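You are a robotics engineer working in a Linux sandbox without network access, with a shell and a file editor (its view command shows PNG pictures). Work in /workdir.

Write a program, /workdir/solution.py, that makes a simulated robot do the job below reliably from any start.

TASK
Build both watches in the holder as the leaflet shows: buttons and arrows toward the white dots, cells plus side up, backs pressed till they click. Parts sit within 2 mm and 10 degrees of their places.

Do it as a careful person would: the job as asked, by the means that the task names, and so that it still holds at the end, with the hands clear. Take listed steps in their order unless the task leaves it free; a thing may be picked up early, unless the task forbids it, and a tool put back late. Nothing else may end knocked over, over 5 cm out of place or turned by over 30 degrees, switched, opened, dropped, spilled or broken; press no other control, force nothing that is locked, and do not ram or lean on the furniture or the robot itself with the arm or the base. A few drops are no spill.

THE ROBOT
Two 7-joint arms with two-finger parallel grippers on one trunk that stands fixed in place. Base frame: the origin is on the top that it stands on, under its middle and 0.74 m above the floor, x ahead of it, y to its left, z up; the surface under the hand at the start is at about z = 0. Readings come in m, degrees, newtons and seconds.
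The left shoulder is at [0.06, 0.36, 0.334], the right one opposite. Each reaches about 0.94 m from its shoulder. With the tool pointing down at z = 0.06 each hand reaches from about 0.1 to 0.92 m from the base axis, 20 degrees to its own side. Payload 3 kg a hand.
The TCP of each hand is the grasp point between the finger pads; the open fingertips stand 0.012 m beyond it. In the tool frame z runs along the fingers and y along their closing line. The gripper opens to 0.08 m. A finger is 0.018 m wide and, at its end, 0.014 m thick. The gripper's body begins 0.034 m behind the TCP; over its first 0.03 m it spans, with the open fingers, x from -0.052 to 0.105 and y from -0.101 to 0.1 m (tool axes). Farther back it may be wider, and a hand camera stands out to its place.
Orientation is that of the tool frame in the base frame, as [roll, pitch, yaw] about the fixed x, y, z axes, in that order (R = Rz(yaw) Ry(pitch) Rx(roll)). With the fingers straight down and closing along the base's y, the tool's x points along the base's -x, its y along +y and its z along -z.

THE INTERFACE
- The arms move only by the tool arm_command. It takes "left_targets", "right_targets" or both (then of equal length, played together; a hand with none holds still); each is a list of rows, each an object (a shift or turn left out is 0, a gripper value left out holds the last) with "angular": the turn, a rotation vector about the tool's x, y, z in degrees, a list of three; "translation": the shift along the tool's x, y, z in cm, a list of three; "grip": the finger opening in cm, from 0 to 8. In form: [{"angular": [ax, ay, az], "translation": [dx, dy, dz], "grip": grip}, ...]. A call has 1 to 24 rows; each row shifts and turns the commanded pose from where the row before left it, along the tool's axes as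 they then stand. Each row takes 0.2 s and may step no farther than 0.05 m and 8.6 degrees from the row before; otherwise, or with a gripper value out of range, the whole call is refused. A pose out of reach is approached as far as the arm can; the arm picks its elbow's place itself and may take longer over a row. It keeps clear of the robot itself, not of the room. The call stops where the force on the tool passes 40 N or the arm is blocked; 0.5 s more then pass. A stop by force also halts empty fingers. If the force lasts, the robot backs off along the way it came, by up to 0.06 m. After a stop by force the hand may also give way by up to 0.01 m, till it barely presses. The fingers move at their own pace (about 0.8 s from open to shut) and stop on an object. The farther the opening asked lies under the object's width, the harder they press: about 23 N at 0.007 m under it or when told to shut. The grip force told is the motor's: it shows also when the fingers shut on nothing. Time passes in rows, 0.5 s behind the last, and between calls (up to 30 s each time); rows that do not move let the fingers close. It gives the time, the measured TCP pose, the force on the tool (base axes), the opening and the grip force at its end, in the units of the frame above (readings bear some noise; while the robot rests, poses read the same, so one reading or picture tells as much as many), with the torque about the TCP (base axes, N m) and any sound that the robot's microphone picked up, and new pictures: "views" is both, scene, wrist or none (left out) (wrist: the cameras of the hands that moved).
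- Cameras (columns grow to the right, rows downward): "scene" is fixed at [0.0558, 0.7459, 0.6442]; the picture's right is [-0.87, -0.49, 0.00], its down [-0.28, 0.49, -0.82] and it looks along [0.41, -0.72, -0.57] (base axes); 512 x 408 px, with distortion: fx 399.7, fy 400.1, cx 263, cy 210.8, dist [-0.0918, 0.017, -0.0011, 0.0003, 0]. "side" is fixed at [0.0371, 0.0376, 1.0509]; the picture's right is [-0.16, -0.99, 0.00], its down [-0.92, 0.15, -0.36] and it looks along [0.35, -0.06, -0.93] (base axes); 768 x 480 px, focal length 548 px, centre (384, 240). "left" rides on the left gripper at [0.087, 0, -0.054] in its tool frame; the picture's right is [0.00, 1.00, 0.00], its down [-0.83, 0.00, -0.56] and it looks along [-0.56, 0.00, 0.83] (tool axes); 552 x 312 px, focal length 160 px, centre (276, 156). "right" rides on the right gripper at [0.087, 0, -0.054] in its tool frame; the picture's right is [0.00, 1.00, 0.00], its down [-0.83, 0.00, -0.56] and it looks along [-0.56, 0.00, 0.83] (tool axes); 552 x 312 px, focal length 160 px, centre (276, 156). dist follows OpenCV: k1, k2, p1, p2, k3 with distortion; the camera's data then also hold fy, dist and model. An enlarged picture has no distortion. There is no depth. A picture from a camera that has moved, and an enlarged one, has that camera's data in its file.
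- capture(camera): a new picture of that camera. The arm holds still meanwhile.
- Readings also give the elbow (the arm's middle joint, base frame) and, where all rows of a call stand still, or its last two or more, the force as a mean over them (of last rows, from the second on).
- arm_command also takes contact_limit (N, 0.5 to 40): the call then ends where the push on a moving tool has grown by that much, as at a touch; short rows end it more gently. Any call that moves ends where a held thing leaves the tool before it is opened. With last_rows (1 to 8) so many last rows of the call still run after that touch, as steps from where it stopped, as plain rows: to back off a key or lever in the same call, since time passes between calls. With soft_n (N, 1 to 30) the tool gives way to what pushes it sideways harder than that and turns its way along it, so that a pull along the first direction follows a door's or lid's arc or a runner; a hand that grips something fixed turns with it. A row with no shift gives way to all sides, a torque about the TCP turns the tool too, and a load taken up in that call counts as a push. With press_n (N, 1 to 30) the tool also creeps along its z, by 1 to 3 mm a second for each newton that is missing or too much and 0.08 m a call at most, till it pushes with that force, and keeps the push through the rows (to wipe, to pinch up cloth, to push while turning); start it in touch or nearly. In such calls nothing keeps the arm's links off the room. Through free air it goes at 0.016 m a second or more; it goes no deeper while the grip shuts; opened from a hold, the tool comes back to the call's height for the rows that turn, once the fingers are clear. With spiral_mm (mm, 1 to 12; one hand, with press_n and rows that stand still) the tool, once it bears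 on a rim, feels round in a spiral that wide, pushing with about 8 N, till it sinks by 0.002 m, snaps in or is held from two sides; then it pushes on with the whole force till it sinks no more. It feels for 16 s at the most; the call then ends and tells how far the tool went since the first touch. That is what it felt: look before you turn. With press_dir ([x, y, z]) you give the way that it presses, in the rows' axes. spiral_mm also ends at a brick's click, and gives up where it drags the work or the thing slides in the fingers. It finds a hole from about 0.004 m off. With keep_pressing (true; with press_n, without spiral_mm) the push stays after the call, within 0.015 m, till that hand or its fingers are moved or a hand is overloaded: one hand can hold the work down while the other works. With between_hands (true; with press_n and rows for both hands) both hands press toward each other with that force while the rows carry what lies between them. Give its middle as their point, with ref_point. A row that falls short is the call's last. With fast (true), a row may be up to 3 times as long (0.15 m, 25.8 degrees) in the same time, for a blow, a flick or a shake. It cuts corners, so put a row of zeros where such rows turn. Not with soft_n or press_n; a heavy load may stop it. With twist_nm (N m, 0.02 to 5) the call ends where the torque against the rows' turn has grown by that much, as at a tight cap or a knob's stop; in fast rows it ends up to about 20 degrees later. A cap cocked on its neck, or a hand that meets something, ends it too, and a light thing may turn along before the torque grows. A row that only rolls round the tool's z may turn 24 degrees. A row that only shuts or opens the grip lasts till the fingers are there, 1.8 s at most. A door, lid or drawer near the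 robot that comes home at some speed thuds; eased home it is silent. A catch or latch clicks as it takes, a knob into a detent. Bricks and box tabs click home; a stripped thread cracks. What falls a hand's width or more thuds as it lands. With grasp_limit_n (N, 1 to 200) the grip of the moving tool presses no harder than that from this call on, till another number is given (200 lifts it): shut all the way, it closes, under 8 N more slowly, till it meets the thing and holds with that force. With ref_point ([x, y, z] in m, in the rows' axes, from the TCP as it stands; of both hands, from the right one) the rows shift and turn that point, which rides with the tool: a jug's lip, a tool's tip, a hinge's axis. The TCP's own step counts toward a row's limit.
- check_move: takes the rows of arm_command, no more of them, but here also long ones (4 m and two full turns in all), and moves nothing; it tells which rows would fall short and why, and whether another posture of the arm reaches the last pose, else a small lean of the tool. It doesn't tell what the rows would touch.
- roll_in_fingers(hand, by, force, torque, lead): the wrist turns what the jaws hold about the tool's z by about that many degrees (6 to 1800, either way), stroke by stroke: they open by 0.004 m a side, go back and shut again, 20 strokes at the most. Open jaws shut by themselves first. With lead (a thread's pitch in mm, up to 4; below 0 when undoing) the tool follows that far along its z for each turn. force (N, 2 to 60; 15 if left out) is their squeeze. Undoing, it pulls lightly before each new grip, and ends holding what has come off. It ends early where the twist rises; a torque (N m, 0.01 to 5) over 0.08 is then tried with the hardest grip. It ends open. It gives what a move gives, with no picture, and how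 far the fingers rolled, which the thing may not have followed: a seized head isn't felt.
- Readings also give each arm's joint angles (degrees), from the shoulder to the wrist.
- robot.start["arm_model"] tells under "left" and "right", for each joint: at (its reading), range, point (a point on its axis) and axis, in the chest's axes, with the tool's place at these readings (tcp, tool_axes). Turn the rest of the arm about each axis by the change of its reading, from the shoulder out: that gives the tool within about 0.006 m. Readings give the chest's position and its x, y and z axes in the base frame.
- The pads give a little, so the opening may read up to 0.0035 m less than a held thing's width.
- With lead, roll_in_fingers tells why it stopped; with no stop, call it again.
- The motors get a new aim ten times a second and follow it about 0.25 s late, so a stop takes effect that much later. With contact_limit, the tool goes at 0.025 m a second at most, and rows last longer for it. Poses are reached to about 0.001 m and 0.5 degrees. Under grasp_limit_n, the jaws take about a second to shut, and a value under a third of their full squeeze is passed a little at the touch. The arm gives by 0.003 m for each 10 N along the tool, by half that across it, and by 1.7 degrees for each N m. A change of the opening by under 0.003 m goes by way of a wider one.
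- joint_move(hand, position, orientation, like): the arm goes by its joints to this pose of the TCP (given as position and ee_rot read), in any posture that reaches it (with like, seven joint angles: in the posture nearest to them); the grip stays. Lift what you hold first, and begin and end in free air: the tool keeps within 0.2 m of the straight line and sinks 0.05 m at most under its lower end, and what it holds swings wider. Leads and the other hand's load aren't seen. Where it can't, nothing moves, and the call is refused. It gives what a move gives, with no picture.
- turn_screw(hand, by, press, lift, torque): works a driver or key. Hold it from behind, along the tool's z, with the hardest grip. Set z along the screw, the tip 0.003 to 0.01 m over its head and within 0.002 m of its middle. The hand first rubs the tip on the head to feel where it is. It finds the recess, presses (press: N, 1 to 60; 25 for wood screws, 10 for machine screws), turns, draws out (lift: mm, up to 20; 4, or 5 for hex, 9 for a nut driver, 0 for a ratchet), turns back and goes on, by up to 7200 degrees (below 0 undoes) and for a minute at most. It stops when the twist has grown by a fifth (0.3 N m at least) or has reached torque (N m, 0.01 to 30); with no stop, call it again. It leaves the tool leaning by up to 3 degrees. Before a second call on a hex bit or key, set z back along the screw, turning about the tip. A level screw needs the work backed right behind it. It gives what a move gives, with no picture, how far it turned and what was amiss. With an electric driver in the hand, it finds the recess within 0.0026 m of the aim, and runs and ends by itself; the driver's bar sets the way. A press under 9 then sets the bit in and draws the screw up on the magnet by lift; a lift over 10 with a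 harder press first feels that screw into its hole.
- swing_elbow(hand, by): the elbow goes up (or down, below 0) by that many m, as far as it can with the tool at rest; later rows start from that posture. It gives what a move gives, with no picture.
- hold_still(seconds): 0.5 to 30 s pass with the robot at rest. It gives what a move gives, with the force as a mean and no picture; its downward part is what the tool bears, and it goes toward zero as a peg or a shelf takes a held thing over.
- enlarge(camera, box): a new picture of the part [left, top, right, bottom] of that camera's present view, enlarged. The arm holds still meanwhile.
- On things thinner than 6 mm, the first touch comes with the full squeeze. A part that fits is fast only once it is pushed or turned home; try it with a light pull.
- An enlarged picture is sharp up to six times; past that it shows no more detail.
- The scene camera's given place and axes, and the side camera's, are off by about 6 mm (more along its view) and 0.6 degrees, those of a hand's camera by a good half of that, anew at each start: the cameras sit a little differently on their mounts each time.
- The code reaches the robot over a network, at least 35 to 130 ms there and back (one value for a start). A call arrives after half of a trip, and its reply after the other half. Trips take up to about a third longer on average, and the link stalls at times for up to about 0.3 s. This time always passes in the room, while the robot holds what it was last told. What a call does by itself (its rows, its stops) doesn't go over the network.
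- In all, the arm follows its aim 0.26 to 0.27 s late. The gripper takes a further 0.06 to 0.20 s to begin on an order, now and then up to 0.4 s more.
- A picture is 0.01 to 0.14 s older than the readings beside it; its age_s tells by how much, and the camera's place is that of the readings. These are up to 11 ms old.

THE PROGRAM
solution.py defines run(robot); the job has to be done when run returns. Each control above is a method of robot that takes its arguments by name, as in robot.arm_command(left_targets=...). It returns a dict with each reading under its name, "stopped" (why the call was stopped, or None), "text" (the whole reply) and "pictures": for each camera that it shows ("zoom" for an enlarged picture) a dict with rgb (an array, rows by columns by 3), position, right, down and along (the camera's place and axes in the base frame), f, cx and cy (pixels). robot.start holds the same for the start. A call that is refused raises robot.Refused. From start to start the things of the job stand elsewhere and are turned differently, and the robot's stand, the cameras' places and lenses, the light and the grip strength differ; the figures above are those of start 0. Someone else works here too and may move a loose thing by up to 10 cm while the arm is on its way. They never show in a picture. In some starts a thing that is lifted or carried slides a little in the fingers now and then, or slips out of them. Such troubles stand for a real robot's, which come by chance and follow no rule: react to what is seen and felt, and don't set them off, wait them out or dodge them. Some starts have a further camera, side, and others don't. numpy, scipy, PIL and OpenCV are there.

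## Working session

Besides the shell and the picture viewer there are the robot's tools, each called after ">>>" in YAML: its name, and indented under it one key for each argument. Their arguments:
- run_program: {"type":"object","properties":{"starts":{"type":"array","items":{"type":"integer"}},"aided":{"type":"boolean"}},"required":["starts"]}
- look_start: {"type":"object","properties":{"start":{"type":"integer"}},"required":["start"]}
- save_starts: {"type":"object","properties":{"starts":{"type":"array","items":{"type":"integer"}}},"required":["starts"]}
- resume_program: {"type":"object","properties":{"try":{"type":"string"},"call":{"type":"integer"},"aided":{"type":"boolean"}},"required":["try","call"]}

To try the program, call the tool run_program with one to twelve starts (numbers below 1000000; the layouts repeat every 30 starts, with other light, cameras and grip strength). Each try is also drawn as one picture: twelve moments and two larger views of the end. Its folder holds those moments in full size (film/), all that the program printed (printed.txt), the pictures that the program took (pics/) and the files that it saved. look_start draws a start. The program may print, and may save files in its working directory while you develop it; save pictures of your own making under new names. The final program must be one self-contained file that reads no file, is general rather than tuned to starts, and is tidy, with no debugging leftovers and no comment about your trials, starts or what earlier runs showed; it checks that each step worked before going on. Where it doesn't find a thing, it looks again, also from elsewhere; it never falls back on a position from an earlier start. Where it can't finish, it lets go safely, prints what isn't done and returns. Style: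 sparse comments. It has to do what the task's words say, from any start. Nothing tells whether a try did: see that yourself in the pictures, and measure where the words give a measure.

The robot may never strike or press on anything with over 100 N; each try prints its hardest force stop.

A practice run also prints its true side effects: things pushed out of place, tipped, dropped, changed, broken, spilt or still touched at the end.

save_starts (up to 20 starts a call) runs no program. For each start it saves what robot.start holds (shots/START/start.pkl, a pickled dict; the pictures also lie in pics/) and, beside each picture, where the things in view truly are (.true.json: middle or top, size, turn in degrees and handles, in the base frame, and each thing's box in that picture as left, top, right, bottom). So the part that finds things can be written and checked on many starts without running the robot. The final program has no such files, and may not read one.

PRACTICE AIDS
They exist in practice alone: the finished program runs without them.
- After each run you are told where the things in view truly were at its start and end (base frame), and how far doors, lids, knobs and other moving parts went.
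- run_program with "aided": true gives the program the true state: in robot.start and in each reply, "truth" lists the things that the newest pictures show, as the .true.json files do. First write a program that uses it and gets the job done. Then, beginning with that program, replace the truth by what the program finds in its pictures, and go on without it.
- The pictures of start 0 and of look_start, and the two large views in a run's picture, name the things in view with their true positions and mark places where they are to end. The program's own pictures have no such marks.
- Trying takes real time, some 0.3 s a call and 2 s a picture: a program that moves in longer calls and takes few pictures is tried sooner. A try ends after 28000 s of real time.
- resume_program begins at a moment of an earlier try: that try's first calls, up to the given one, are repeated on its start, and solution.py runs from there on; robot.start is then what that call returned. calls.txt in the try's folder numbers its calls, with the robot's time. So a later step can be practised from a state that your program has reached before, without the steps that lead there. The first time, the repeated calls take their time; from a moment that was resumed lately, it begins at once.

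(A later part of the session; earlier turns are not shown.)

```bash
cd /workdir && cat dev/src/d_plan.py
```

```text
# ---------------------------------------------------------------- planning
# A stance is a row of x, y, z, yaw and lean of the tool pointing down. BODY, BALLS (middle and radius) and
# LOW_CORNERS outline the hand in the tool frame.

CRUISE = 0.075
YAWS = np.arange(-300, 301, 5) * DEG
LEANS = np.array([0, 4, -4, 8, -8, 16, -16, 24, -24, 30, -27]) * DEG
BODY = np.array([(x, y, -0.034) for x in np.linspace(-0.052, 0.105, 5) for y in np.linspace(-0.101, 0.101, 5)])
BALLS = np.array([(0, 0, -0.07, 0.052), (0, 0.075, -0.07, 0.026), (0, -0.075, -0.07, 0.026), (0.075, 0, -0.07, 0.03)])
LOW_CORNERS = np.array([(0.105, 0, -0.042), (-0.052, 0, -0.034)])
BRACKET = np.array([0.075, 0.027])  # half the size of what stands between the arms
TOO_COSTLY = 12

# Height of the fingertips above a part's foot in the grip.
TIPS = {SHELL: 10.3 * MM, BOARD: 0.3 * MM, RING: 0.7 * MM, CELL: 0.7 * MM, BACK: 1.0 * MM}


def stances(p, yaw, lean):
    return np.stack(np.broadcast_arrays(*p, yaw, lean), -1)


def above(p, yaw, lean):
    return stances((*p[:2], max(p[2], CRUISE)), yaw, lean)


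def stance_pose(stance):
    return down(stance[:3], *stance[3:])


def grasp_pose(model, pose, yaw=0.0, lean=0.0):
    """The tool's pose for a grip. A flat part that slopes against the fingertips is taken near their low corner."""
    tips = down(pose(UP * TIPS[model.kind]), yaw, lean)
    slope = 0 if model.kind is SHELL else tips.R[:, 0] @ pose.R[:, 2]
    return tips @ Pose((np.interp(slope, (-0.25, -0.05, 0.05, 0.25), (-5.5, 0, 0, 5.5)) * MM, 0, -TIP))


def margin(hand, leaflet, stance):
    """How far each stance is from the nearest limit: reach, the last joint's range, leaflet, table, the robot itself."""
    p, yaw, lean = stance[:, :3], stance[:, 3], stance[:, 4]
    R = Rotation.from_euler('yz', np.c_[lean + np.pi, yaw]).as_matrix()
    body, balls, corners = (p[:, None] + points[:, :3] @ R.transpose(0, 2, 1) for points in (BODY, BALLS, LOW_CORNERS))
    own, other = hand.shoulder[:2], hand.shoulder[:2] * [1, -1]
    outward = (p - 0.21 * R[:, :, 2])[:, :2] - own
    reach, twist = norm(outward), hand.side * (yaw - hand.bearing(p)) / DEG
    x, y, z = np.moveaxis(leaflet.inv()(body), -1, 0)
    page = np.max([z * LEAFLET_SLOPE - x, abs(y) - LEAFLET_WIDTH / 2 - 0.025, z - LEAFLET_HEIGHT], axis=0)
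    bases = np.minimum(norm(balls[..., :2] - own), norm(balls[..., :2] - other)) - BALLS[:, 3] - 0.11
    wrist = norm(own + outward - 0.088 * unit(outward) - other) - 0.176
    bracket = norm(np.maximum(abs(balls[..., :2]) - BRACKET, 0)) - BALLS[:, 3] + 0.005
    return np.min([reach - 0.278, 0.8 - reach, (twist + 195) * MM, (105 - twist) * MM, wrist,
                   page.min(1), bases.min(1), bracket.min(1), corners[..., 2].min(1) - 0.013], axis=0)


def route(hand, leaflet, goal, shun=()):
    """Poses from the hand's stance to another, with room to turn, and round the points to shun."""
    start = np.r_[hand.pose.p, hand.yaw, hand.lean]
    height = 2 * CRUISE if max(start[2], goal[2]) > 2 * CRUISE else min(goal[2], CRUISE)
    first, last = (np.r_[end[:2], max(end[2], height), end[3:]] for end in (start, goal))
    middle = (first + last) / 2
    ways = [[first, middle, middle, last]]
    vias = [(x, y) for x in np.arange(0.15, 0.46, 0.05) for y in np.arange(-0.3, 0.31, 0.1)]
    for via in vias + [(p + 0.07 * heading(k * np.pi / 4))[:2] for p in shun for k in range(8)]:
        ways.append([first, np.r_[via, middle[2:]], np.r_[via, middle[2:]], last])
        ways.append([first, np.r_[via, middle[2], first[3:]], np.r_[via, middle[2], last[3:]], last])
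    ways = np.array(ways)
    legs = np.diff(ways, axis=1)
    along = ways[:, :-1, None] + legs[:, :, None] * np.linspace(0, 1, 10)[:, None]
    margins = margin(hand, leaflet, along.reshape(-1, 5)).reshape(len(ways), -1)
    shortfall = np.maximum(min(0.01, margins[0, 0], margins[0, -1]) - margins.min(1), 0)
    effort = np.maximum(norm(legs[..., :3]), 0.25 * abs(legs[..., 3])).sum(1) + norm(legs[..., :3]).sum(1)
    for p in shun:
        effort += 20 * np.maximum(0.055 - norm(along[..., :2] - p[:2]), 0).max((1, 2))
    way = [start, *ways[(effort + 200 * shortfall).argmin()], goal]
    return [stance_pose(stance) for a, b in zip(way, way[1:]) if norm(b - a) > 1e-6
            for stance in np.linspace(a, b, int(abs(b[3] - a[3]) / (120 * DEG)) + 2)[1:]] or [stance_pose(goal)]


def off_key(part, yaws):
    """Degrees between the closing line and the part's button or flat."""
    return np.arcsin(abs(np.cos(yaws - part.pose.yaw))) / DEG


class Planner:
    """Prices the ways of standing over a place; what has failed once costs more."""

    def __init__(self):
        self.table, self.failures = None, []

    def avoid(self, hand, p, yaw, leans=LEANS, price=TOO_COSTLY):
        self.failures.append((hand, p, yaw, np.array(leans), price))

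    def stand_cost(self, hand, p, yaws, lean):
        cost = np.exp(np.minimum(-margin(hand, self.table.leaflet, stances(p, yaws, lean)) / (6 * MM), 20))
        cost += 0.1 * abs(yaws - hand.bearing(p) / 2) + 0.08 * abs(lean) / DEG
        for who, where, yaw, leans, price in self.failures:
            if who is hand and norm((where - p)[:2]) < 0.02 and abs(leans - lean).min() < DEG:
                cost += price * (abs(yaws - yaw) < 18 * DEG)
        return cost

    def clutter(self, part, others, spots, yaws):
        """What lies at these spots beside the part, given as complex offsets, when they are turned by each yaw."""
        spots = np.ravel(spots) * np.exp(1j * yaws)[:, None]
        spots = part.pose.p + np.stack([spots.real, spots.imag, 0 * spots.real], -1)
        tips = part.pose.p[2] + TIPS[part.model.kind]
        cost = np.interp(tips, (6 * MM, 18 * MM), (8, 1)) * self.table.busy[map_index(spots)].mean(1)
        for other in others:
            if other.pose.p[2] + other.model.height > tips:
                local = abs(other.pose.inv()(spots))[..., :2]
                if other.model is PAD:
                    hit = (local < (0.045, 0.039)).all(-1) if tips < PAD_HEIGHT else norm(local - (0.0184, 0.0206)) < 5 * MM
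                else:
                    hit = norm(local) < other.model.radius + (5 if other.model.kind is SHELL else 1) * MM
                cost += 2 * hit.any(1) + 10 * hit.mean(1)
        return cost

    def finger_cost(self, part, others, yaws):
        """What the fingers would meet beside the part, and how well they would hold it."""
        x, y = np.meshgrid(np.arange(-10, 11, 2) * MM, part.model.radius + np.arange(6, 22) * MM)
        cost = self.clutter(part, others, [x + 1j * y, x - 1j * y], yaws)
        cost += (heading(yaws + np.pi / 2) @ part.pose.R[:, 2] / (6 * DEG)) ** 2
        if part.model is SHELL:
            cost += 0.5 * np.maximum(34 - off_key(part, yaws), 0)
        if part.model is BOARD:
            cost += 0.2 * np.clip(40 - off_key(part, yaws), 0, 10)
        return cost

    def way_out(self, part, others, tried):
        """The level direction, unlike those tried, in which the part has the most room."""
        x, y = np.meshgrid(part.model.radius + np.geomspace(4, 100, 30) * MM, np.linspace(-0.8, 0.8, 11) * part.model.radius)
        cost = self.clutter(part, others, x + 1j * y, YAWS) + sum(20 * (heading(YAWS) @ way > 0.9) for way in tried)
        return heading(YAWS[cost.argmin()])

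    def place_cost(self, hand, part, target, grip_yaws, lean):
        """For each yaw of the grip, the cheapest cost and yaw of setting the part at the target."""
        yaws = YAWS + (wrap(target.yaw - part.pose.yaw + grip_yaws[0] - YAWS[0]) if part.model.keyed else 0)
        turns = yaws - grip_yaws[:, None]
        cost = self.stand_cost(hand, grasp_pose(part.model, target).p, yaws, lean) + 0.15 * abs(turns)
        if part.model.keyed:
            cost[abs(wrap(part.pose.yaw + turns - target.yaw)) > DEG] = np.inf
        return cost.min(1), yaws[cost.argmin(1)]

    def grip(self, hands, part, others, target, blocked):
        """The cheapest grip as (cost, hand, yaw, lean); one that can't go straight to the target pays for a regrip."""
        fingers, options = self.finger_cost(part, others, YAWS), []
        for yaw in blocked:
            fingers += 6 * np.exp(-(np.sin(YAWS - yaw) / (9 * DEG)) ** 2)
        for hand in hands:
            for lean in LEANS:
                cost = fingers + self.stand_cost(hand, grasp_pose(part.model, part.pose).p, YAWS, lean) + 0.15 * hand.parked
                if part.model is SHELL:  # leaning fingers get deepest with a lug under their middle
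                    cost += 0.25 * abs(lean) * np.minimum(abs(off_key(part, YAWS) - 62), 15)
                else:
                    cost += 3 * (abs(lean) > 10 * DEG)
                if part.lies_right:
                    cost += np.minimum(self.place_cost(hand, part, target, YAWS, lean)[0], TOO_COSTLY)
                options.append((cost.min(), hand, YAWS[cost.argmin()], lean))
        return min(options, key=lambda option: option[0])

    def stand(self, hands, p, leans=LEANS, closing=np.zeros(3)):
        """The cheapest way to stand at a point, closing along a line if one is given, as (cost, hand, yaw, lean)."""
        options = []
        for hand in hands:
            for lean in leans:
                cost = self.stand_cost(hand, p, YAWS, lean) + (0.5 if hand.parked else 0.2 * abs(YAWS - hand.yaw))
                cost += 10 * (heading(YAWS) @ closing) ** 2
                options.append((cost.min(), hand, YAWS[cost.argmin()], lean))
        return min(options, key=lambda option: option[0])

    def free_spot(self, hand, hands, things, near):
        """A bare place on the table that this hand reaches, if possible with room for either hand."""
        grid = np.stack(np.meshgrid(np.arange(0.15, 0.5, 0.01), np.arange(-0.4, 0.4, 0.01), [0]), -1).reshape(-1, 3)
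        room = distance_transform_edt(self.table.bare)[map_index(grid)] * MM
        for thing in things:
            room = np.minimum(room, norm((grid - thing.pose.p)[:, :2]) - thing.model.radius - 0.02 * (thing.model is PAD))
        free = {one: np.minimum([margin(one, self.table.leaflet, stances((grid + UP * 0.02).T, yaw * DEG, hand.lean))
                                 for yaw in (-60, 0, 60)], 0.015) for one in hands}
        merit = np.minimum(room, 0.055) + 5 * free[hand].max(0) - 0.01 * norm(grid - near)
        return grid[(merit + 0.15 * np.maximum(sum(free.values()).sum(0), -0.1)).argmax()]
```

```bash
cd /workdir && cat dev/src/e_job.py | sed -n 1,300p
```

```text
# ---------------------------------------------------------------- the job

ORDER = (SHELL, BOARD, RING, CELL, BACK)
STATIONS = (0.32, -0.15), (0.32, 0.27)
FURTHER_STATIONS = (0.38, 0.06), (0.36, 0.5), (0.24, 0.06), (0.36, -0.42)
KEEP_OUT = level((0.4, 0, 0))  # till the table has been seen, the hands keep clear of the space beyond this
PITCH = 90 * MM  # from the teal place to the orange one
CLICKED = 12.7 * MM  # the back's foot above the pad


class Watch:
    """One of the holder's two places: the pose of its pad, or of the shell on it, and the parts built in."""

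    def __init__(self, colour, side):
        self.colour, self.side, self.pose, self.parts, self.clicked = colour, side, None, [], False

    def seat(self, model):
        return self.pose.shifted(UP * SEAT[model])

    def screens(self):
        return [(model.solid, self.seat(model)) for model in self.parts]

    def contains(self, thing):
        return norm((thing.pose.p - self.pose.p)[:2]) < 10 * MM and thing.model.kind in (*self.parts, BOARD, RING, CELL)


def seated(model, offset):
    loose = 2 if model is CELL else 1  # a cell shows few edges, and lies far off if it is not home
    return (norm(offset.p[:2]) < 1.8 * MM * loose and offset.tilt < 3.2 * DEG * loose
            and -2 * MM < (offset.p[2] - SEAT[model]) / loose < 1.1 * MM and (not model.keyed or abs(offset.yaw) < 5 * DEG))


def hand_over(giver, taker):
    """The taker grips the giver's part from its far side."""
    model = giver.load.model.kind
    part = giver.pose @ giver.load.pose @ Pose(UP * model.height, turn((np.pi, 0, 0)))
    grasp = Pose(part(UP * (TIPS[model] - MM)), taker.aim.R) @ Pose((0, 0, -TIP))
    for back in (25, 15, 12):
        taker.go(grasp @ Pose((0, 0, -back * MM)), step=0.02, contact_limit=6)
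    taker.move(grasp, step=0.02, contact_limit=6)
    taker.load, taker.lost = Thing(model, giver.load.colour, taker.pose.inv() @ part), False
    taker.grip(0)
    if not taker.holds():
        raise Trouble(f'the {taker.name} hand did not get the {model.name}')
    giver.load = None


class Job:
    def __init__(self, robot):
        self.hands = [Hand(robot, name) for name in ('left', 'right')]
        self.watches = [Watch('orange', 1), Watch('teal', -1)]
        self.planner, self.hand = Planner(), self.hands[0]
        self.loose, self.doubts, self.holder_seen, self.target = [], [], False, None

    # ---- getting about

    def way_to(self, stance):
        shun = [watch.pose.p for watch in self.watches if self.hand.holds() and norm(watch.pose.p[:2] - stance[:2]) > 0.03]
        return route(self.hand, self.planner.table.leaflet if self.planner.table else KEEP_OUT, stance, shun)

    def travel(self, stance, **options):
        self.hand.go(*self.way_to(stance), **options)
        self.hand.lean = stance[4]

    def reaches(self, p, yaw, lean):
        """Whether the working hand can come down on a point; if not, the planner takes note."""
        if self.hand.can_reach([*self.way_to(above(p, yaw, lean)), down(p, yaw, lean)]):
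            return True
        if self.hand.contorted() and not self.hand.parked and not self.hand.holds():
            self.park()
            return self.reaches(p, yaw, lean)
        self.planner.avoid(self.hand, p, yaw, [lean])
        return False

    def approach(self, p, yaw, lean, **options):
        """Takes the working hand to above a point, unless that is out of its reach."""
        reached = self.reaches(p, yaw, lean)
        if reached:
            self.travel(above(p, yaw, lean), **options)
        return reached

    def park(self):
        if not self.hand.parked:
            self.travel(stances(self.hand.rest, 0, 0), grip=OPEN)
            if self.hand.contorted():
                self.hand.straighten()
            self.hand.parked = True

    def other(self):
        return next(hand for hand in self.hands if hand is not self.hand)

    def use(self, hand):
        if hand is not self.hand:
            self.park()
            self.hand = hand

    def hover(self, watch, height, closing=np.zeros(3)):
        """Brings whichever hand suits over a watch, such that its fingertips can get down to this height."""
        p = watch.pose.p + UP * (height + TIP)
        for _ in range(40):
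            _, hand, yaw, lean = self.planner.stand(self.hands, p, closing=closing)
            self.use(hand)
            if self.approach(p, yaw, lean, grip=0.07):
                return
        raise Trouble('no hand reaches the holder')

    def obstacles(self):
        return self.loose + [Thing(model, None, watch.pose) for watch in self.watches for model in [PAD, *watch.parts[:1]]]

    # ---- finding things

    def prepare(self):
        for self.hand in self.hands:
            self.hand.go(down((*self.hand.pose.p[:2], self.hand.rest[2]), 0), down(self.hand.rest, 0), grip=OPEN)
            for yaw in (0, 25, -25, 50):
                self.hand.go(down(self.hand.rest, yaw * DEG * self.hand.side))
                if self.hand.calibrate():
                    break
            self.hand.parked, self.hand.posture = True, self.hand.joints

    def survey(self, dropped=None):
        """Looks the table over, from more places while something is missing; after a mishap, from above it first."""
        things, views = [], []
        here = [tuple(np.clip(self.hand.pose.p[:2] + (0.06, 0), (0.25, -0.4), (0.45, 0.45)))] if dropped else []
        first = here + sorted(STATIONS, key=lambda xy: abs(xy[1] - self.hand.pose.p[1]))
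        for stations in (first, *zip(FURTHER_STATIONS)):
            for number, xy in enumerate(stations):
                if norm(xy - self.hand.shoulder[:2]) > 0.72 and not self.hand.holds():
                    self.use(self.other())

                def wanted(p):
                    away = norm(p[:2] - np.array(stations[number:]))
                    return away[0] < min(0.35, away.min() + 0.03) and norm(p[:2]) > 0.06
                if self.approach(np.array([*xy, 0.33]), 0, 20 * DEG):
                    views.append(scan(self.hand, things, wanted, dropped, stations is not first))
            if views:
                self.planner.table = Table(views)
                self.take_stock([thing for thing in things if not self.planner.table.printed(thing.pose.p)])
                if not self.missing():
                    break
        if not self.holder_seen:
            raise Trouble('the holder is nowhere to be seen')

    def take_stock(self, things):
        """Tells the holder's two places from the loose parts."""
        pads = [thing for thing in things if thing.model is PAD and abs(thing.pose.p[2] - PAD_HEIGHT) < 8 * MM]
        options = []
        for pad in pads:
            for watch, other in (self.watches, self.watches[::-1]):
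                beside = pad.pose @ Pose((PITCH * other.side, 0, 0))
                mates = [mate.pose for mate in pads if norm((mate.pose.p - beside.p)[:2]) < 12 * MM]
                if pad.colour == watch.colour or mates and not pad.colour:
                    options.append((pad.share + len(mates), {watch: pad.pose, other: [*mates, beside][0]}))
        self.holder_seen = bool(options)
        if options:
            for watch, pose in max(options, key=lambda option: option[0])[1].items():
                watch.pose = level((*pose.p[:2], PAD_HEIGHT), pose.yaw)
            self.loose = [thing for thing in things
                          if thing.model is not PAD and not any(watch.contains(thing) for watch in self.watches)]

    def trust(self, part):
        """How sure a sighting is; each closer look that found nothing there counts against it."""
        misses = sum(model is part.model.kind and norm((p - part.pose.p)[:2]) < 0.02 for model, p in self.doubts)
        return min(part.share - 0.15 * (misses + (part.pose.p[2] > 0.04)), 0.85)

    def missing(self):
        parts = [part for part in self.loose if self.trust(part) > 0.72] + [self.hand.load] * self.hand.holds()
        known = [part.model.kind for part in parts] + [model for watch in self.watches for model in watch.parts]
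        return [model for model in ORDER if known.count(model) < 2] + [PAD] * (not self.holder_seen)

    def see(self, part, span, search=hunt, may_hide=False):
        """Updates a loose part's pose, and which side is up, from where the hand stands."""
        shot = self.hand.snap(part.model.outline(part.pose, span + 5 * MM))
        shot.screens += [screen for watch in self.watches for screen in [(PAD.solid, watch.pose), *watch.screens()[:1]]]
        pose, share, model = identify([part.model, *part.model.sides],
                                      lambda side: search(shot, side, part.pose, span, 1.6 * span))
        if share > 0.68:
            part.pose, part.share, part.model = shot.above_table(pose), share, model
        elif not may_hide:
            self.doubts.append((model.kind, part.pose.p))
            raise Trouble(f'the {model.name} is not where it was')

    def see_load(self, watch=None, span=0.0):
        """Updates the pose of what the hand holds, and of the watch it is meant for; tells whether it is held well."""
        hand, load = self.hand, self.hand.load
        if not hand.holds():
            raise Trouble(f'the {load.model.name} has left the fingers')
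        part = hand.pose @ load.pose
        base = SHELL if watch and watch.parts else PAD
        around = [base.outline(watch.pose, span + 4 * MM)] if watch else []
        shot = hand.snap(np.vstack([load.model.outline(part, 9 * MM), *around]))
        shot.screens += watch.screens() if watch else []
        part, load.share = follow(shot, load.model, part, 8 * MM, 6 * MM)
        if load.share > 0.6:
            load.pose = hand.pose.inv() @ part
        if watch and hand.holds_well():
            shot.screens = [shot.screens[0], (load.model.solid, part), *watch.screens()[1:]]
            self.see_base(shot, watch, base, span)
        return hand.holds_well()

    def see_base(self, shot, watch, base, span):
        slack = (max(span / 4, 0.4 * MM), 0.5 * DEG + 1.5 * DEG * (span > 2 * MM))
        pose, share = locate(shot, base, watch.pose, span, min(span, 2 * MM), slack=slack)
        if share > (0.5 if base is PAD else 0.6):
            watch.pose = pose
        elif span > 2 * MM:
            raise Trouble('the holder is not where it was')

    def inspect(self, watch, model):
        """The pose of such a part in or on the watch, relative to its pad or shell; None if none is seen."""
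        shot = self.hand.snap(PAD.outline(watch.pose, 12 * MM))
        fingers, below = shot.screens, watch.screens()[:ORDER.index(model)]
        shot.screens = fingers + below
        part, share = locate(shot, model, watch.seat(model), 3 * MM, 3 * MM, True, (MM, 3 * DEG))
        if share < 0.8:
            astray = hunt(shot, model, watch.pose.shifted(UP * 12 * MM), 22 * MM, 14 * MM)
            part, share = max((part, share), astray, key=lambda result: result[1])
        if share < 0.7:
            return None
        home = seated(model, watch.pose.inv() @ part)
        if watch.clicked or not home:
            base = PAD if model in (SHELL, BACK) else SHELL
            shot.screens = fingers + [(model.solid, part)] + below[base is SHELL:]
            self.see_base(shot, watch, base, 2 * MM if home else 6 * MM)
        return watch.pose.inv() @ part

    # ---- handling

    def fetch(self, part, watch):
        """Gets the part into a hand, by other grips and by dragging it clear if the fingers are blocked."""
        blocked, ways = [], []
        for _ in range(80):
            others = [thing for thing in self.obstacles() if thing is not part]
            cost, hand, yaw, lean = self.planner.grip(self.hands, part, others, watch.pose, blocked)
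            if cost > 10 * TOO_COSTLY or len(blocked) > 7:
                break
            self.use(hand)
            before, grasp = part.pose, grasp_pose(part.model, part.pose, yaw, lean)
            if not (self.foresee(part, watch, yaw, lean) and self.approach(grasp.p, yaw, lean, grip=part.model.opening)):
                continue
            self.see(part, 13 * MM)
            change = abs(rotvec(part.pose.R @ before.R.T))
            if norm(change[:2]) > 5 * DEG or change[2] > 8 * DEG and part.model.keyed:
                continue
            if self.pick(part, yaw, lean):
                return
            blocked.append(yaw)
            if (len(blocked) > 2 or ways) and part.fallen:
                ways.append(self.planner.way_out(part, others, ways))
                self.drag(part, ways[-1])
                if norm((part.pose.p - before.p)[:2]) > 12 * MM:
                    blocked, ways = [], [-ways[-1]]
        self.doubts.append((part.model.kind, part.pose.p))
        raise Trouble(f'no grip on the {part.model.name} works')

    def foresee(self, part, watch, yaw, lean):
        """False if this grip is meant to go straight to the seat, but the arm would not get there."""
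        cost, yaw = np.ravel(self.planner.place_cost(self.hand, part, watch.pose, np.array([yaw]), lean))
        direct = cost <= TOO_COSTLY and part.lies_right
        return not direct or self.reaches(grasp_pose(SHELL, watch.pose, yaw, lean).p, yaw, lean)

    def drag(self, part, way):
        """Draws a hemmed-in part this way, with the shut fingertips on its leading half."""
        p = part.pose.p + way * part.model.radius + UP * (part.model.height + TIP)
        _, hand, yaw, lean = self.planner.stand(self.hands, p, closing=way)
        self.use(hand)
        if not self.approach(p, yaw, lean, grip=0):
            return
        if hand.move(down(p + UP * 15 * MM, yaw, lean), step=0.02, contact_limit=6):
            hand.move(down(p - UP * 4 * MM, yaw, lean), step=1.5 * MM, contact_limit=3)
        if hand.pose.p[2] < p[2] + 3 * MM + 9 * MM * abs(np.sin(lean)):
            start = hand.pose
            hand.move(start.shifted(way * 30 * MM), step=2 * MM, press_n=4, contact_limit=10)
            part.pose = part.pose.shifted((hand.pose.p - start.p) * (0.6, 0.6, 0))
        hand.rise(CRUISE, step=0.015)
        hand.grip(0.07)
        self.see(part, 20 * MM)

    def pick(self, part, yaw, lean):
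        hand, model = self.hand, part.model
        clearance = model.height - TIPS[model.kind] + 4 * MM + 9 * MM * np.sin(part.pose.tilt)
        clearance += 9 * MM * abs(np.sin(lean))
        if hand.move(grasp_pose(model, part.pose, yaw, lean).shifted(UP * clearance), step=0.02, contact_limit=6):
            self.see(part, 2 * MM, follow, may_hide=part.fallen)
            hand.lower(grasp_pose(model, part.pose, yaw, lean), 1.2 * MM, 0.6 * MM)
        if hand.pose.p[2] > grasp_pose(model, part.pose, yaw, lean).p[2] + 1.6 * MM:
            hand.rise(CRUISE)
            return False
        held = hand.pose.inv() @ part.pose
        if not hand.grip(0):
            hand.grip(model.opening)
            hand.rise(CRUISE, step=0.015)
            return False
        hand.load, hand.lost = Thing(part.model, part.colour, held), False
        self.loose.remove(part)
        hand.rise(CRUISE, step=0.015)
        self.see_load()
        return True
```

```bash
cd /workdir && cat dev/src/e_job.py | sed -n 300,570p
```

```text
        return True

    def deliver(self, watch):
        """Takes the held part to its seat; False if this grip won't do for that."""
        hand, load = self.hand, self.hand.load
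        for _ in range(6):
            part = Thing(load.model, load.colour, hand.pose @ load.pose)
            cost, yaw = np.ravel(self.planner.place_cost(hand, part, watch.pose, np.array([hand.yaw]), hand.lean))
            if cost > TOO_COSTLY or not hand.holds_well():
                break
            if self.approach(self.release_pose(watch, yaw).p, yaw, hand.lean, step=0.03):
                return self.put(watch, yaw)
        return False

    def release_pose(self, watch, yaw):
        """The tool's pose with the held part over its seat, as low as the fingers allow."""
        load, lean = self.hand.load, self.hand.lean
        if load.model.keyed:
            yaw += wrap(watch.pose.yaw - (down((0, 0, 0), yaw, lean) @ load.pose).yaw)
        tool = down((0, 0, 0), yaw, lean)
        foot = tool(load.pose.p)
        height = SEAT[load.model] + 0.3 * MM
        if load.model is not SHELL:
            height = max(height, SHELL.height + 0.7 * MM + foot[2] + TIP + 9 * MM * abs(np.sin(lean)))
        return tool.shifted(watch.pose.p + UP * height - foot)

    def put(self, watch, yaw):
        hand, model = self.hand, self.hand.load.model
        if not self.see_load(watch, 7 * MM):
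            return False
        hand.go(self.release_pose(watch, yaw).shifted(UP * (11 if model is SHELL else 5) * MM), step=0.015, contact_limit=6)
        if not self.see_load(watch, 2 * MM):
            return False
        for attempt in range(5):
            hand.lower(self.release_pose(watch, yaw), 0.45 * MM, 0.6 * MM)
            if not self.see_load(watch, MM):
                break
            goal = self.release_pose(watch, yaw)
            miss, twist = goal.p - hand.pose.p, norm(rotvec(goal.R.T @ hand.pose.R))
            if norm(miss[:2]) < (0.6 + 0.1 * attempt) * MM and miss[2] > -1.5 * MM and twist < 1.5 * DEG:
                return True
            hand.go(goal.shifted(UP * 4 * MM))
        return False

    def release(self):
        self.hand.grip(min(OPEN, max(self.hand.width, 2 * self.hand.load.model.radius) + 7 * MM))
        self.hand.load = None
        self.hand.rise(CRUISE, step=0.015)

    def set_aside(self):
        """Lays the held part on the bare table, from where it can be taken anew."""
        hand, load, things = self.hand, self.hand.load, self.obstacles()
        for _ in range(8):
            spot = level(self.planner.free_spot(hand, self.hands, things, self.target.pose.p))
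            p = grasp_pose(load.model, spot).p
            _, _, yaw, lean = self.planner.stand([hand], p, [hand.lean])
            if self.approach(p, yaw, lean, step=0.03):
                break
            things.append(Thing(load.model, None, spot))
        else:
            raise Trouble(f'there is no place to put the {load.model.name} down')
        if hand.move(down(p + UP * (10 if hand.holds_well() else 25) * MM, yaw, lean), step=0.015, contact_limit=3):
            hand.move(down(p + UP * 1.2 * MM, yaw, lean), step=1.5 * MM, contact_limit=3)
        part = hand.pose @ load.pose
        self.release()
        self.loose.append(Thing(load.model, load.colour, level((*part.p[:2], 0), part.yaw)))
        self.see(self.loose[-1], 13 * MM)

    def turn_over(self):
        """Rights the held part by passing it to the other hand, the two pointing at each other."""
        giver, taker = self.hand, self.other()
        rolls = {giver: 0, taker: np.pi / 2}
        width = giver.load.model.opening
        for self.hand, roll in rolls.items():
            self.travel(stances(self.hand.berth, roll * self.hand.side, 0), grip=width if self.hand is taker else None)
        try:
            for hand, roll in rolls.items():
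                hand.go(hand.sideways(0.1, roll))
            giver.go(giver.sideways(0, 0) @ Pose(R=turn(np.cross(UP, giver.load.pose.R[:, 2]))), step=0.02)
            hand_over(giver, taker)
        finally:
            for self.hand in sorted(rolls, key=Hand.holds):
                if not self.hand.holds():
                    self.hand.load = None
                    self.hand.grip(width)
                roll = rolls[self.hand]
                self.hand.go(self.hand.sideways(0.1, roll), down(self.hand.berth, roll * self.hand.side))
                if not self.hand.holds():
                    self.park()
        self.see_load()

    def confirm(self, watch, model):
        """Checks on a part that should be in the watch, and sees to it if it lies badly; False if it isn't there."""
        for _ in range(6):
            offset = self.inspect(watch, model)
            if offset is None:
                return False
            if seated(model, offset):
                watch.pose = watch.pose @ offset if model is SHELL else watch.pose
                watch.parts.append(model)
                return True
            if model in (SHELL, BACK) or norm(offset.p[:2]) > 15 * MM or offset.p[2] + TIPS[model] > SHELL.height:
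                self.loose.append(Thing(model, watch.colour if model is SHELL else None, watch.pose @ offset))
                return True
            if offset.p[2] + model.height + model.radius * np.sin(offset.tilt) > SHELL.height + 1.3 * MM:
                self.centre(watch, model, offset)
            else:
                self.tamp(watch, model, offset)
        raise Trouble(f'the {model.name} of the {watch.colour} watch does not settle')

    def reach_in(self, watch, height):
        """The tool's pose with the fingertips on the watch's axis, this high above the pad."""
        return down(watch.pose.p + UP * height, self.hand.yaw, self.hand.lean) @ Pose((0, 0, -TIP))

    def centre(self, watch, model, offset):
        """Closes the fingers at the rim, to push a closed watch, or a part that has caught on an edge, to the middle."""
        height, width = (SHELL.height - 0.5 * MM, 0) if watch.clicked else (SHELL.height + 0.7 * MM, 2 * model.radius)
        self.hover(watch, height, watch.pose.R @ unit(offset.p * (1, 1, 0)))
        self.inspect(watch, model)
        self.hand.lower(self.reach_in(watch, height + 9 * MM * abs(np.sin(self.hand.lean))), 0.5 * MM, 0.5 * MM)
        self.hand.grip(width)
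        self.hand.grip(2 * model.radius + 12 * MM)
        self.hand.rise(CRUISE, step=0.015)

    def touch(self, watch, height):
        """Sets the shut fingertips on what lies in the watch, about this high above the pad."""
        self.hand.go(self.reach_in(watch, max(height, SHELL.height) + 12 * MM), step=0.015, grip=0)
        self.hand.lower(self.reach_in(watch, max(height, SHELL.height) + 3 * MM), 0.8 * MM, MM)
        self.hand.move(self.reach_in(watch, height - 4 * MM), step=1.5 * MM, contact_limit=3)

    def tamp(self, watch, model, offset):
        """Presses lightly on a part inside the shell and rocks it, turning it to its key if it has one."""
        self.hover(watch, SEAT[model] + model.height)
        offset = self.inspect(watch, model) or offset
        self.touch(watch, SEAT[model] + model.height)
        twist = np.clip(offset.yaw, -60 * DEG, 60 * DEG) if model.keyed else 0
        shift = watch.pose.R @ offset.p * (-1, -1, 0)
        shift *= min(1, 2.5 * MM / (norm(shift) + 1e-9))
        start = self.hand.pose.shifted(shift)
        self.hand.move(*(start.spun(twist + rock * DEG) for rock in (0, 3, -3, 0)), step=MM, press_n=4)
        self.hand.rise(CRUISE, step=0.015)
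        self.hand.grip(0.05)

    def press(self, watch):
        """Presses the back with the shut fingertips, harder step by step, till it clicks."""
        self.hover(watch, SEAT[BACK] + BACK.height)
        hand, clicks = self.hand, self.hand.clicks
        back = self.inspect(watch, BACK)
        if back is None or not seated(BACK, back):
            raise Trouble(f'the back of the {watch.colour} watch is not where it was')
        self.touch(watch, SEAT[BACK] + BACK.height)
        for force in (11, 15, 20, 26):
            hand.command([STILL] * 6, press_n=force, press_dir=(-UP @ hand.pose.R).tolist())
            if hand.clicks > clicks:
                break
        hand.rise(CRUISE, step=0.015)
        hand.grip(0.05)
        back = self.inspect(watch, BACK)
        watch.clicked = hand.clicks > clicks or bool(back) and seated(BACK, back) and back.p[2] < CLICKED + 0.4 * MM
        if not watch.clicked:
            raise Trouble(f'the back of the {watch.colour} watch has not clicked')

    def true_up(self, watch):
        """Nudges a closed watch to the middle of its pad, since pressing can slide it against the pegs."""
        for limit in (0.8 * MM, 1.1 * MM, 1.4 * MM):
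            back = self.inspect(watch, BACK)
            if back is None or norm(back.p[:2]) < limit:
                return
            self.centre(watch, BACK, back)

    # ---- the leaflet's steps

    def waiting(self, model):
        return [watch for watch in self.watches if model not in watch.parts]

    def advance(self, model):
        """Takes one part of this kind a step nearer to its place."""
        if not self.hand.holds():
            pairs = [(part, watch) for part in self.loose for watch in self.waiting(model)
                     if part.model.kind is model and part.colour in (None, watch.colour) and self.trust(part) > 0.45]
            if not pairs:
                raise Trouble(f'a {model.name} is missing')
            part, self.target = min(pairs, key=lambda pair: norm(pair[0].pose.p - pair[1].pose.p) - 20 * self.trust(pair[0]))
            self.fetch(part, self.target)
        if not self.hand.load.model.upright and self.hand.holds_well():
            self.turn_over()
        try:
            if not self.deliver(self.target):
                return self.set_aside()
        except Trouble:
            if not self.hand.load or self.hand.holds() or norm((self.hand.pose.p - self.target.pose.p)[:2]) > 0.025:
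                raise
        self.release()
        if not self.confirm(self.target, model):
            raise Trouble(f'the {model.name} is not in the {self.target.colour} watch')

    def recover(self, model, again):
        """Finds out how things stand after a mishap."""
        self.hand.rise(CRUISE, step=0.015)
        if not self.hand.holds():
            self.hand.load = None
            self.hand.grip(OPEN)
        self.survey(model)
        if self.hand.holds():
            if again:
                self.set_aside()
            return
        for watch in self.waiting(model):
            if model in self.missing():
                self.hover(watch, SHELL.height)
                self.confirm(watch, model)

    def step(self, model):
        """Builds one kind of part into both watches."""
        mishaps, unsure = 0, not self.holder_seen
        for _ in range(50):
            try:
                unpressed = [watch for watch in self.watches if BACK in watch.parts and not watch.clicked]
                if unsure:
                    self.recover(model, mishaps > 1)
                    unsure = False
                elif unpressed and not self.hand.holds():
                    self.press(unpressed[0])
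                    self.true_up(unpressed[0])
                elif self.waiting(model):
                    self.advance(model)
                else:
                    return
            except (Trouble, self.hand.robot.Refused) as trouble:
                mishaps, unsure = mishaps + 1, True
                self.planner.avoid(self.hand, self.hand.pose.p, self.hand.yaw, price=2)
                if mishaps > 11:
                    raise
                print(f'Looking again: {trouble}.')
        raise Trouble(f'a {model.name} cannot be built in')

    def withdraw(self):
        """Puts down whatever is still held, in a free place or else where the hand is, and takes the hand away."""
        hand = self.hand
        hand.rise(CRUISE, step=0.015)
        if hand.holds():
            with suppress(Trouble):
                self.set_aside()
        if hand.holds():
            hand.move(Pose((*hand.pose.p[:2], TIP), hand.aim.R), step=4 * MM, contact_limit=3)
            self.release()
        self.park()

    def undone(self):
        return [f'{model.name} of the {watch.colour} watch' for model in ORDER for watch in self.watches
                if model not in watch.parts or model is BACK and not watch.clicked]


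def run(robot):
    job = Job(robot)
    try:
        job.prepare()
        with suppress(Trouble):
            job.survey()
        for model in ORDER:
            job.step(model)
    except (Trouble, robot.Refused) as trouble:
        print(f'Giving up: {trouble}.')
    try:
        job.withdraw()
    except (Trouble, robot.Refused) as trouble:
        print(f'The hand is not back at rest: {trouble}.')
    print(f'Not done: {", ".join(job.undone())}.' if job.undone() else 'Both watches are built.')
```

```bash
cd /workdir && ls runs/040_start141 && tail -n 15 runs/040_start141/calls.txt && cat runs/040_start141/printed.txt | tail -20; cat dev/exp/n1.py; cat dev/build.py
```

```text
calls.txt
film
film.png
pics
printed.txt
solution.py
323 407.0 s enlarge
324 407.3 s check_move
325 410.2 s arm_command
326 410.3 s enlarge
327 414.7 s arm_command
328 415.9 s arm_command
329 417.4 s arm_command
330 418.6 s arm_command
331 420.0 s arm_command
332 423.6 s arm_command
333 424.9 s arm_command
334 426.5 s arm_command
335 426.6 s enlarge
336 427.9 s arm_command
337 429.1 s arm_command
Looking again: the shell is not where it was.
The hand is not back at rest: the right hand did not get through: out of reach.
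Both watches are built.
def run(robot):
    job = Job(robot)
    job.prepare(); job.survey()
    for model in ORDER: job.step(model)
    rng = np.random.default_rng(1); out = []
    for k in range(8):
        watch = job.watches[k // 4]
        way = heading(np.array(rng.uniform(0, 2 * np.pi)))
        h = SHELL.height + 0.7 * MM
        job.hover(watch, h, way); job.inspect(watch, BACK)
        hand = job.hand
        hand.lower(job.reach_in(watch, h + 9 * MM * abs(np.sin(hand.lean))).shifted(way * 1.7 * MM), 0.5 * MM, 0.5 * MM)
        hand.grip(0.043); hand.grip(0.056); hand.rise(CRUISE, step=0.015)
        a = job.inspect(watch, BACK); n = robot.n
        job.true_up(watch)
        n = robot.n - n; b = job.inspect(watch, BACK)
        out.append(f'{norm(a.p[:2])/MM:.1f}>{norm(b.p[:2])/MM:.1f}(c{n},l{job.hand.lean/DEG:.0f})')
    print(*out)
    job.withdraw(); print(job.undone())
"""python dev/build.py [final | exp/NAME.py]"""
import sys,glob
arg=sys.argv[1] if len(sys.argv)>1 else ''
src=''.join(open(f).read() for f in sorted(glob.glob('/workdir/dev/src/*.py')))
if arg!='final':
    if arg: src+='\n\n'+open('/workdir/dev/'+arg).read()
    src+='\n\n'+open('/workdir/dev/shim.py').read()
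open('/workdir/solution.py','w').write(src)
compile(src,'solution.py','exec')
print('built',len(src.splitlines()),'lines')
```

```bash
cd /workdir && cat dev/shim.py; cat dev/exp/r1.py; sed -n 1,140p dev/src/a_vision.py
```

```text
# ---- debug shim
import pickle as _pk, sys as _sys, time as _time, traceback as _tb
np.set_printoptions(precision=1, suppress=True, linewidth=200)
LOG, _TR, _SPY = [], open('trace.txt', 'w'), []
def show(p): return 'None' if p is None else f'{p.p*1000} y{p.yaw/DEG:.1f} t{p.R[:2,2]/DEG}'
def _callers(k=2, n=4):
    f = _sys._getframe(k); names = []
    while f and len(names) < n:
        if f.f_code.co_name not in ('snap', 'go', 'wrapped', 'locate', '<genexpr>', 'command', 'call', '<lambda>', 'identify', 'search', 'approach'): names.append(f.f_code.co_name)
        f = f.f_back
    return names
def note(*a): print(f'{_SPY[0].t:6.1f} c{_SPY[0].n}', *a, file=_TR, flush=True)
_enlarge = Hand.enlarge
def _logged_enlarge(self, box):
    shot = _enlarge(self, box); shot.index = len(LOG)
    LOG.append(dict(hand=self.name, jpg=cv2.imencode('.png', np.uint8(shot.rgb)[..., ::-1])[1], f=shot.f, centre=shot.centre, tool=(self.pose.p, self.pose.R),
                    mount=(self.mount.p, self.mount.R), width=self.width, by=_callers(), t=self.robot.t, call=self.robot.n, truth=self.robot.last.get('truth'), fits=[]))
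    return shot
Hand.enlarge = _logged_enlarge
_depth = [0]
def _logged(f):
    def wrapped(shot, model, pose, *a, **k):
        _depth[0] += 1; t0 = _time.process_time()
        try: out, share = f(shot, model, pose, *a, **k)
        finally: _depth[0] -= 1
        if hasattr(shot, 'index') and not _depth[0]:
            LOG[shot.index]['fits'].append((model.name.upper() + '_U' * (not model.upright), (pose.p, pose.R), (out.p, out.R), share))
            note(f'  #{shot.index}', '<'.join(_callers(2, 2)), model.name + '_u' * (not model.upright), show(out), f'{share:.2f}', 'moved', (out.p - pose.p) * 1000, *['HUNTED'] * (_time.process_time() - t0 > 2.5))
        return out, share
    return wrapped
locate, hunt, follow = map(_logged, (locate, hunt, follow))
_move = Hand.move
def _logged_move(self, *poses, **k):
    ok = _move(self, *poses, **k)
    note('  move', self.name[0], '<'.join(_callers(2, 2)), ok, self.pose.p * 1000, f'y{self.yaw/DEG:.0f} err', (self.pose.p - poses[-1].p) * 1000, 
         f'w{self.width*1000:.1f} F', self.force, *(['q', np.rint(self.joints / DEG).astype(int)] if _callers(2, 1) == ['travel'] else []))
    return ok
Hand.move = _logged_move
def _trace(cls, name, fmt):
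    f = getattr(cls, name)
    def wrapped(self, *a, **k):
        r = f(self, *a, **k); note(name.upper(), fmt(self, r, *a)); return r
    setattr(cls, name, wrapped)
_trace(Planner, 'grip', lambda s, r, hands, part, *a: f'{part.model.name}{"_u" * (not part.model.upright)} {part.colour} {show(part.pose)} cost {r[0]:.1f} {r[1].name} yaw {r[2]/DEG:.0f} lean {r[3]/DEG:.0f}')
_trace(Job, 'inspect', lambda s, r, w, m: f'{w.colour} {m.name} {show(r)} seated {r and seated(m, r)}')
_trace(Job, 'survey', lambda s, r, *a: f'missing {[m.name for m in s.missing()]} leaflet {show(s.planner.table.leaflet)} ' + ' '.join(f'{t.model.name}{np.rint(t.pose.p*1000).astype(int)}' for t in s.loose))
for _n in ('set_aside', 'centre', 'tamp', 'drag', 'turn_over'): _trace(Job, _n, lambda s, r, *a: '')
_trace(Hand, 'straighten', lambda s, r: f'{s.name} {s.pose.p*1000} {s.joints/DEG}')
_trace(Hand, 'calibrate', lambda s, r: f'{s.name} {r} {s.mount.p*1000}')
class _Spy:
    def __init__(self, robot):
        self._r = robot; self.last = {}; self.n = 0; self.start = dict(robot.start); self.t = self.start.get('t', 0); _SPY.append(self)
        if 'left' not in self.start['pictures']:
            self.start['pictures'] = {n: dict(rgb=np.zeros((312, 552, 3)), f=160.5, cx=276., cy=156.) for n in ('left', 'right')}
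    def __getattr__(self, k):
        a = getattr(self._r, k)
        if not callable(a) or k == 'Refused': return a
        def call(**kw):
            r = a(**kw); self.last = r; self.n += 1; self.t = r.get('t') or self.t
            if r.get('stopped'): note('STOPPED', r['stopped'])
            if r.get('heard'): note('HEARD', r['heard'])
            if 'short' in r['text']: note('SHORT', [l for l in r['text'].split('\n') if 'short' in l])
            if 'press_n' in kw: note('PRESS', kw['press_n'], [np.array(r[f'{h}_{q}']) * s for h in ('left', 'right') if h + '_targets' in kw for q, s in (('position', 1000), ('force', 1))])
            return r
        return call
_print = print
def print(*a, **k):
    if 'file' not in k: note('PRINT', *a)
    if 'file' in k or not str(a[0]).startswith('Looking'): _print(*a, **k)
_run = run
def run(robot):
    t0 = _time.time(); spy = _Spy(robot)
    try: _run(spy)
    finally:
        _pk.dump(LOG, open('log.pkl', 'wb'))
        print('mishaps', open('trace.txt').read().count('PRINT Looking'))
        print('sim', spy.t, 'real', round(_time.time() - t0), 'cpu', round(_time.process_time()), 'calls', spy.n, 'pictures', len(LOG))
def run(robot):
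    job = Job(robot)
    job.watches[1].parts = [SHELL, BOARD, RING]; job.watches[0].parts = [SHELL, BOARD, RING]
    job.hand = job.hands[1]
    job.prepare(); job.survey(CELL)
    try:
        job.step(CELL)
    except Trouble as t:
        print('gave up', t)
    job.withdraw()
    print(job.undone())
"""Builds two watches in the twin holder, guided by the hand cameras."""
from contextlib import suppress
from functools import partial

import cv2
import numpy as np
from scipy.ndimage import distance_transform_edt, gaussian_filter, gaussian_filter1d, maximum_filter, uniform_filter1d
from scipy.spatial.transform import Rotation

MM = 0.001
DEG = np.pi / 180
UP = np.array([0.0, 0.0, 1.0])
GOOD = 0.78  # share of a model's edges that a sound fit meets
WRONG_FACE = -0.35
ROUND, KEY, FINE = 0, 1, 2  # kinds of edge: the same at any turn, showing the turn, seen only from near


# ---------------------------------------------------------------- poses

class Pose:
    def __init__(self, p=(0, 0, 0), R=None):
        self.p = np.array(p, float)
        self.R = np.eye(3) if R is None else np.array(R, float)

    def __matmul__(self, other):
        return Pose(self(other.p), self.R @ other.R)

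    def __call__(self, points):
        return np.asarray(points) @ self.R.T + self.p

    def inv(self):
        return Pose(-self.R.T @ self.p, self.R.T)

    def shifted(self, by):
        return Pose(self.p + by, self.R)

    def nudged(self, x):
        return Pose(self.p + x[:3], turn(x[3:]) @ self.R)

    def spun(self, angle):
        return Pose(self.p, self.R @ turn(UP * angle))

    @property
    def yaw(self):
        return np.arctan2(self.R[1, 0], self.R[0, 0])

    @property
    def tilt(self):
        return np.arccos(min(1.0, abs(self.R[2, 2])))


def turn(vector):
    return Rotation.from_rotvec(vector).as_matrix()


def rotvec(R):
    return Rotation.from_matrix(R).as_rotvec()


def level(p, yaw=0.0):
    return Pose(p, turn(UP * yaw))


def wrap(angle):
    return (angle + np.pi) % (2 * np.pi) - np.pi


def norm(v):
    return np.linalg.norm(v, axis=-1)


def unit(v):
    return v / (norm(v)[..., None] + 1e-12)


def heading(angle):
    return np.stack([np.cos(angle), np.sin(angle), 0 * angle], -1)


# ---------------------------------------------------------------- part models (mm, z up from the foot)

def circle(r, z, x=0.0, y=0.0, tag=ROUND):
    a = np.linspace(0, 2 * np.pi, max(12, int(4 * r)), endpoint=False)
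    return edge_rows(r * heading(a) + [x, y, z], heading(a + np.pi / 2), 0, tag)


def line(a, b, radius=0.0, tag=ROUND):
    """A straight edge; with a radius, a rounded one that shows as an outline."""
    a, b = np.array(a, float), np.array(b, float)
    n = max(2, int(norm(b - a) / 1.2))
    points = a + (np.arange(n)[:, None] + 0.5) / n * (b - a)
    return np.vstack([edge_rows(points, unit(b - a) + 0 * points, r, tag) for r in {radius, -radius}])


def polygon(corners, z, tag=ROUND):
    return np.vstack([line((*a, z), (*b, z), tag=tag) for a, b in zip(corners, corners[1:] + corners[:1])])


def edge_rows(points, tangents, radius, tag):
    return np.c_[points * MM, tangents, np.full(len(points), radius * MM), np.full(len(points), tag)]


def in_profile(P, heights, outer, inner=None):
    r, z = np.hypot(P[..., 0], P[..., 1]), P[..., 2]
    inside = (z > heights[0] + 0.08) & (z < heights[-1] - 0.08) & (r < np.interp(z, heights, outer) - 0.08)
    return inside if inner is None else inside & (r > np.interp(z, heights, inner) + 0.08)


def in_box(P, middle, half, rounding=0.1):
    return norm(np.maximum(abs(P - middle) - half, 0)) < rounding - 0.03


def brightness(shot, pose, points):
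    return np.log(shot.sample(shot.project(pose(points * MM))).mean(-1) + 10)


def plus_merit(shot, pose):
    """A cell has a dark cross on its upper face, which from afar may be lost."""
    g = np.arange(-5, 5.1, 0.25)
    middles = np.stack(np.meshgrid(g, g, [5]), -1).reshape(-1, 1, 1, 3)
    light = brightness(shot, pose, middles + 1.6 * heading((np.arange(0, 90, 10)[:, None] + 45 * np.arange(8)) * DEG))
    if (light[..., 1::2].min(-1) - light[..., ::2].max(-1)).max() > 0.33:
        return 0.15
    return WRONG_FACE * (norm(pose.p - shot.camera.p) < 0.3)


def window_merit(shot, pose):
    """A back has a dark disc in its middle."""
    inner, outer = (brightness(shot, pose, r * heading(np.arange(24) * np.pi / 12) + 5.3 * UP) for r in (5.5, 8.5))
    return WRONG_FACE * (np.median(outer - inner) < 0.35)


def plain_merit(shot, pose, radius, height):
    g = np.arange(-radius, radius, 0.25)
    points = np.stack(np.meshgrid(g, g, [height]), -1)[:, :, 0]
    light = brightness(shot, pose, points)
    detail = abs(gaussian_filter(light, 2) - gaussian_filter(light, 6))
    return WRONG_FACE * (np.percentile(detail[norm(points[..., :2]) < radius], 98) > 0.14)
```

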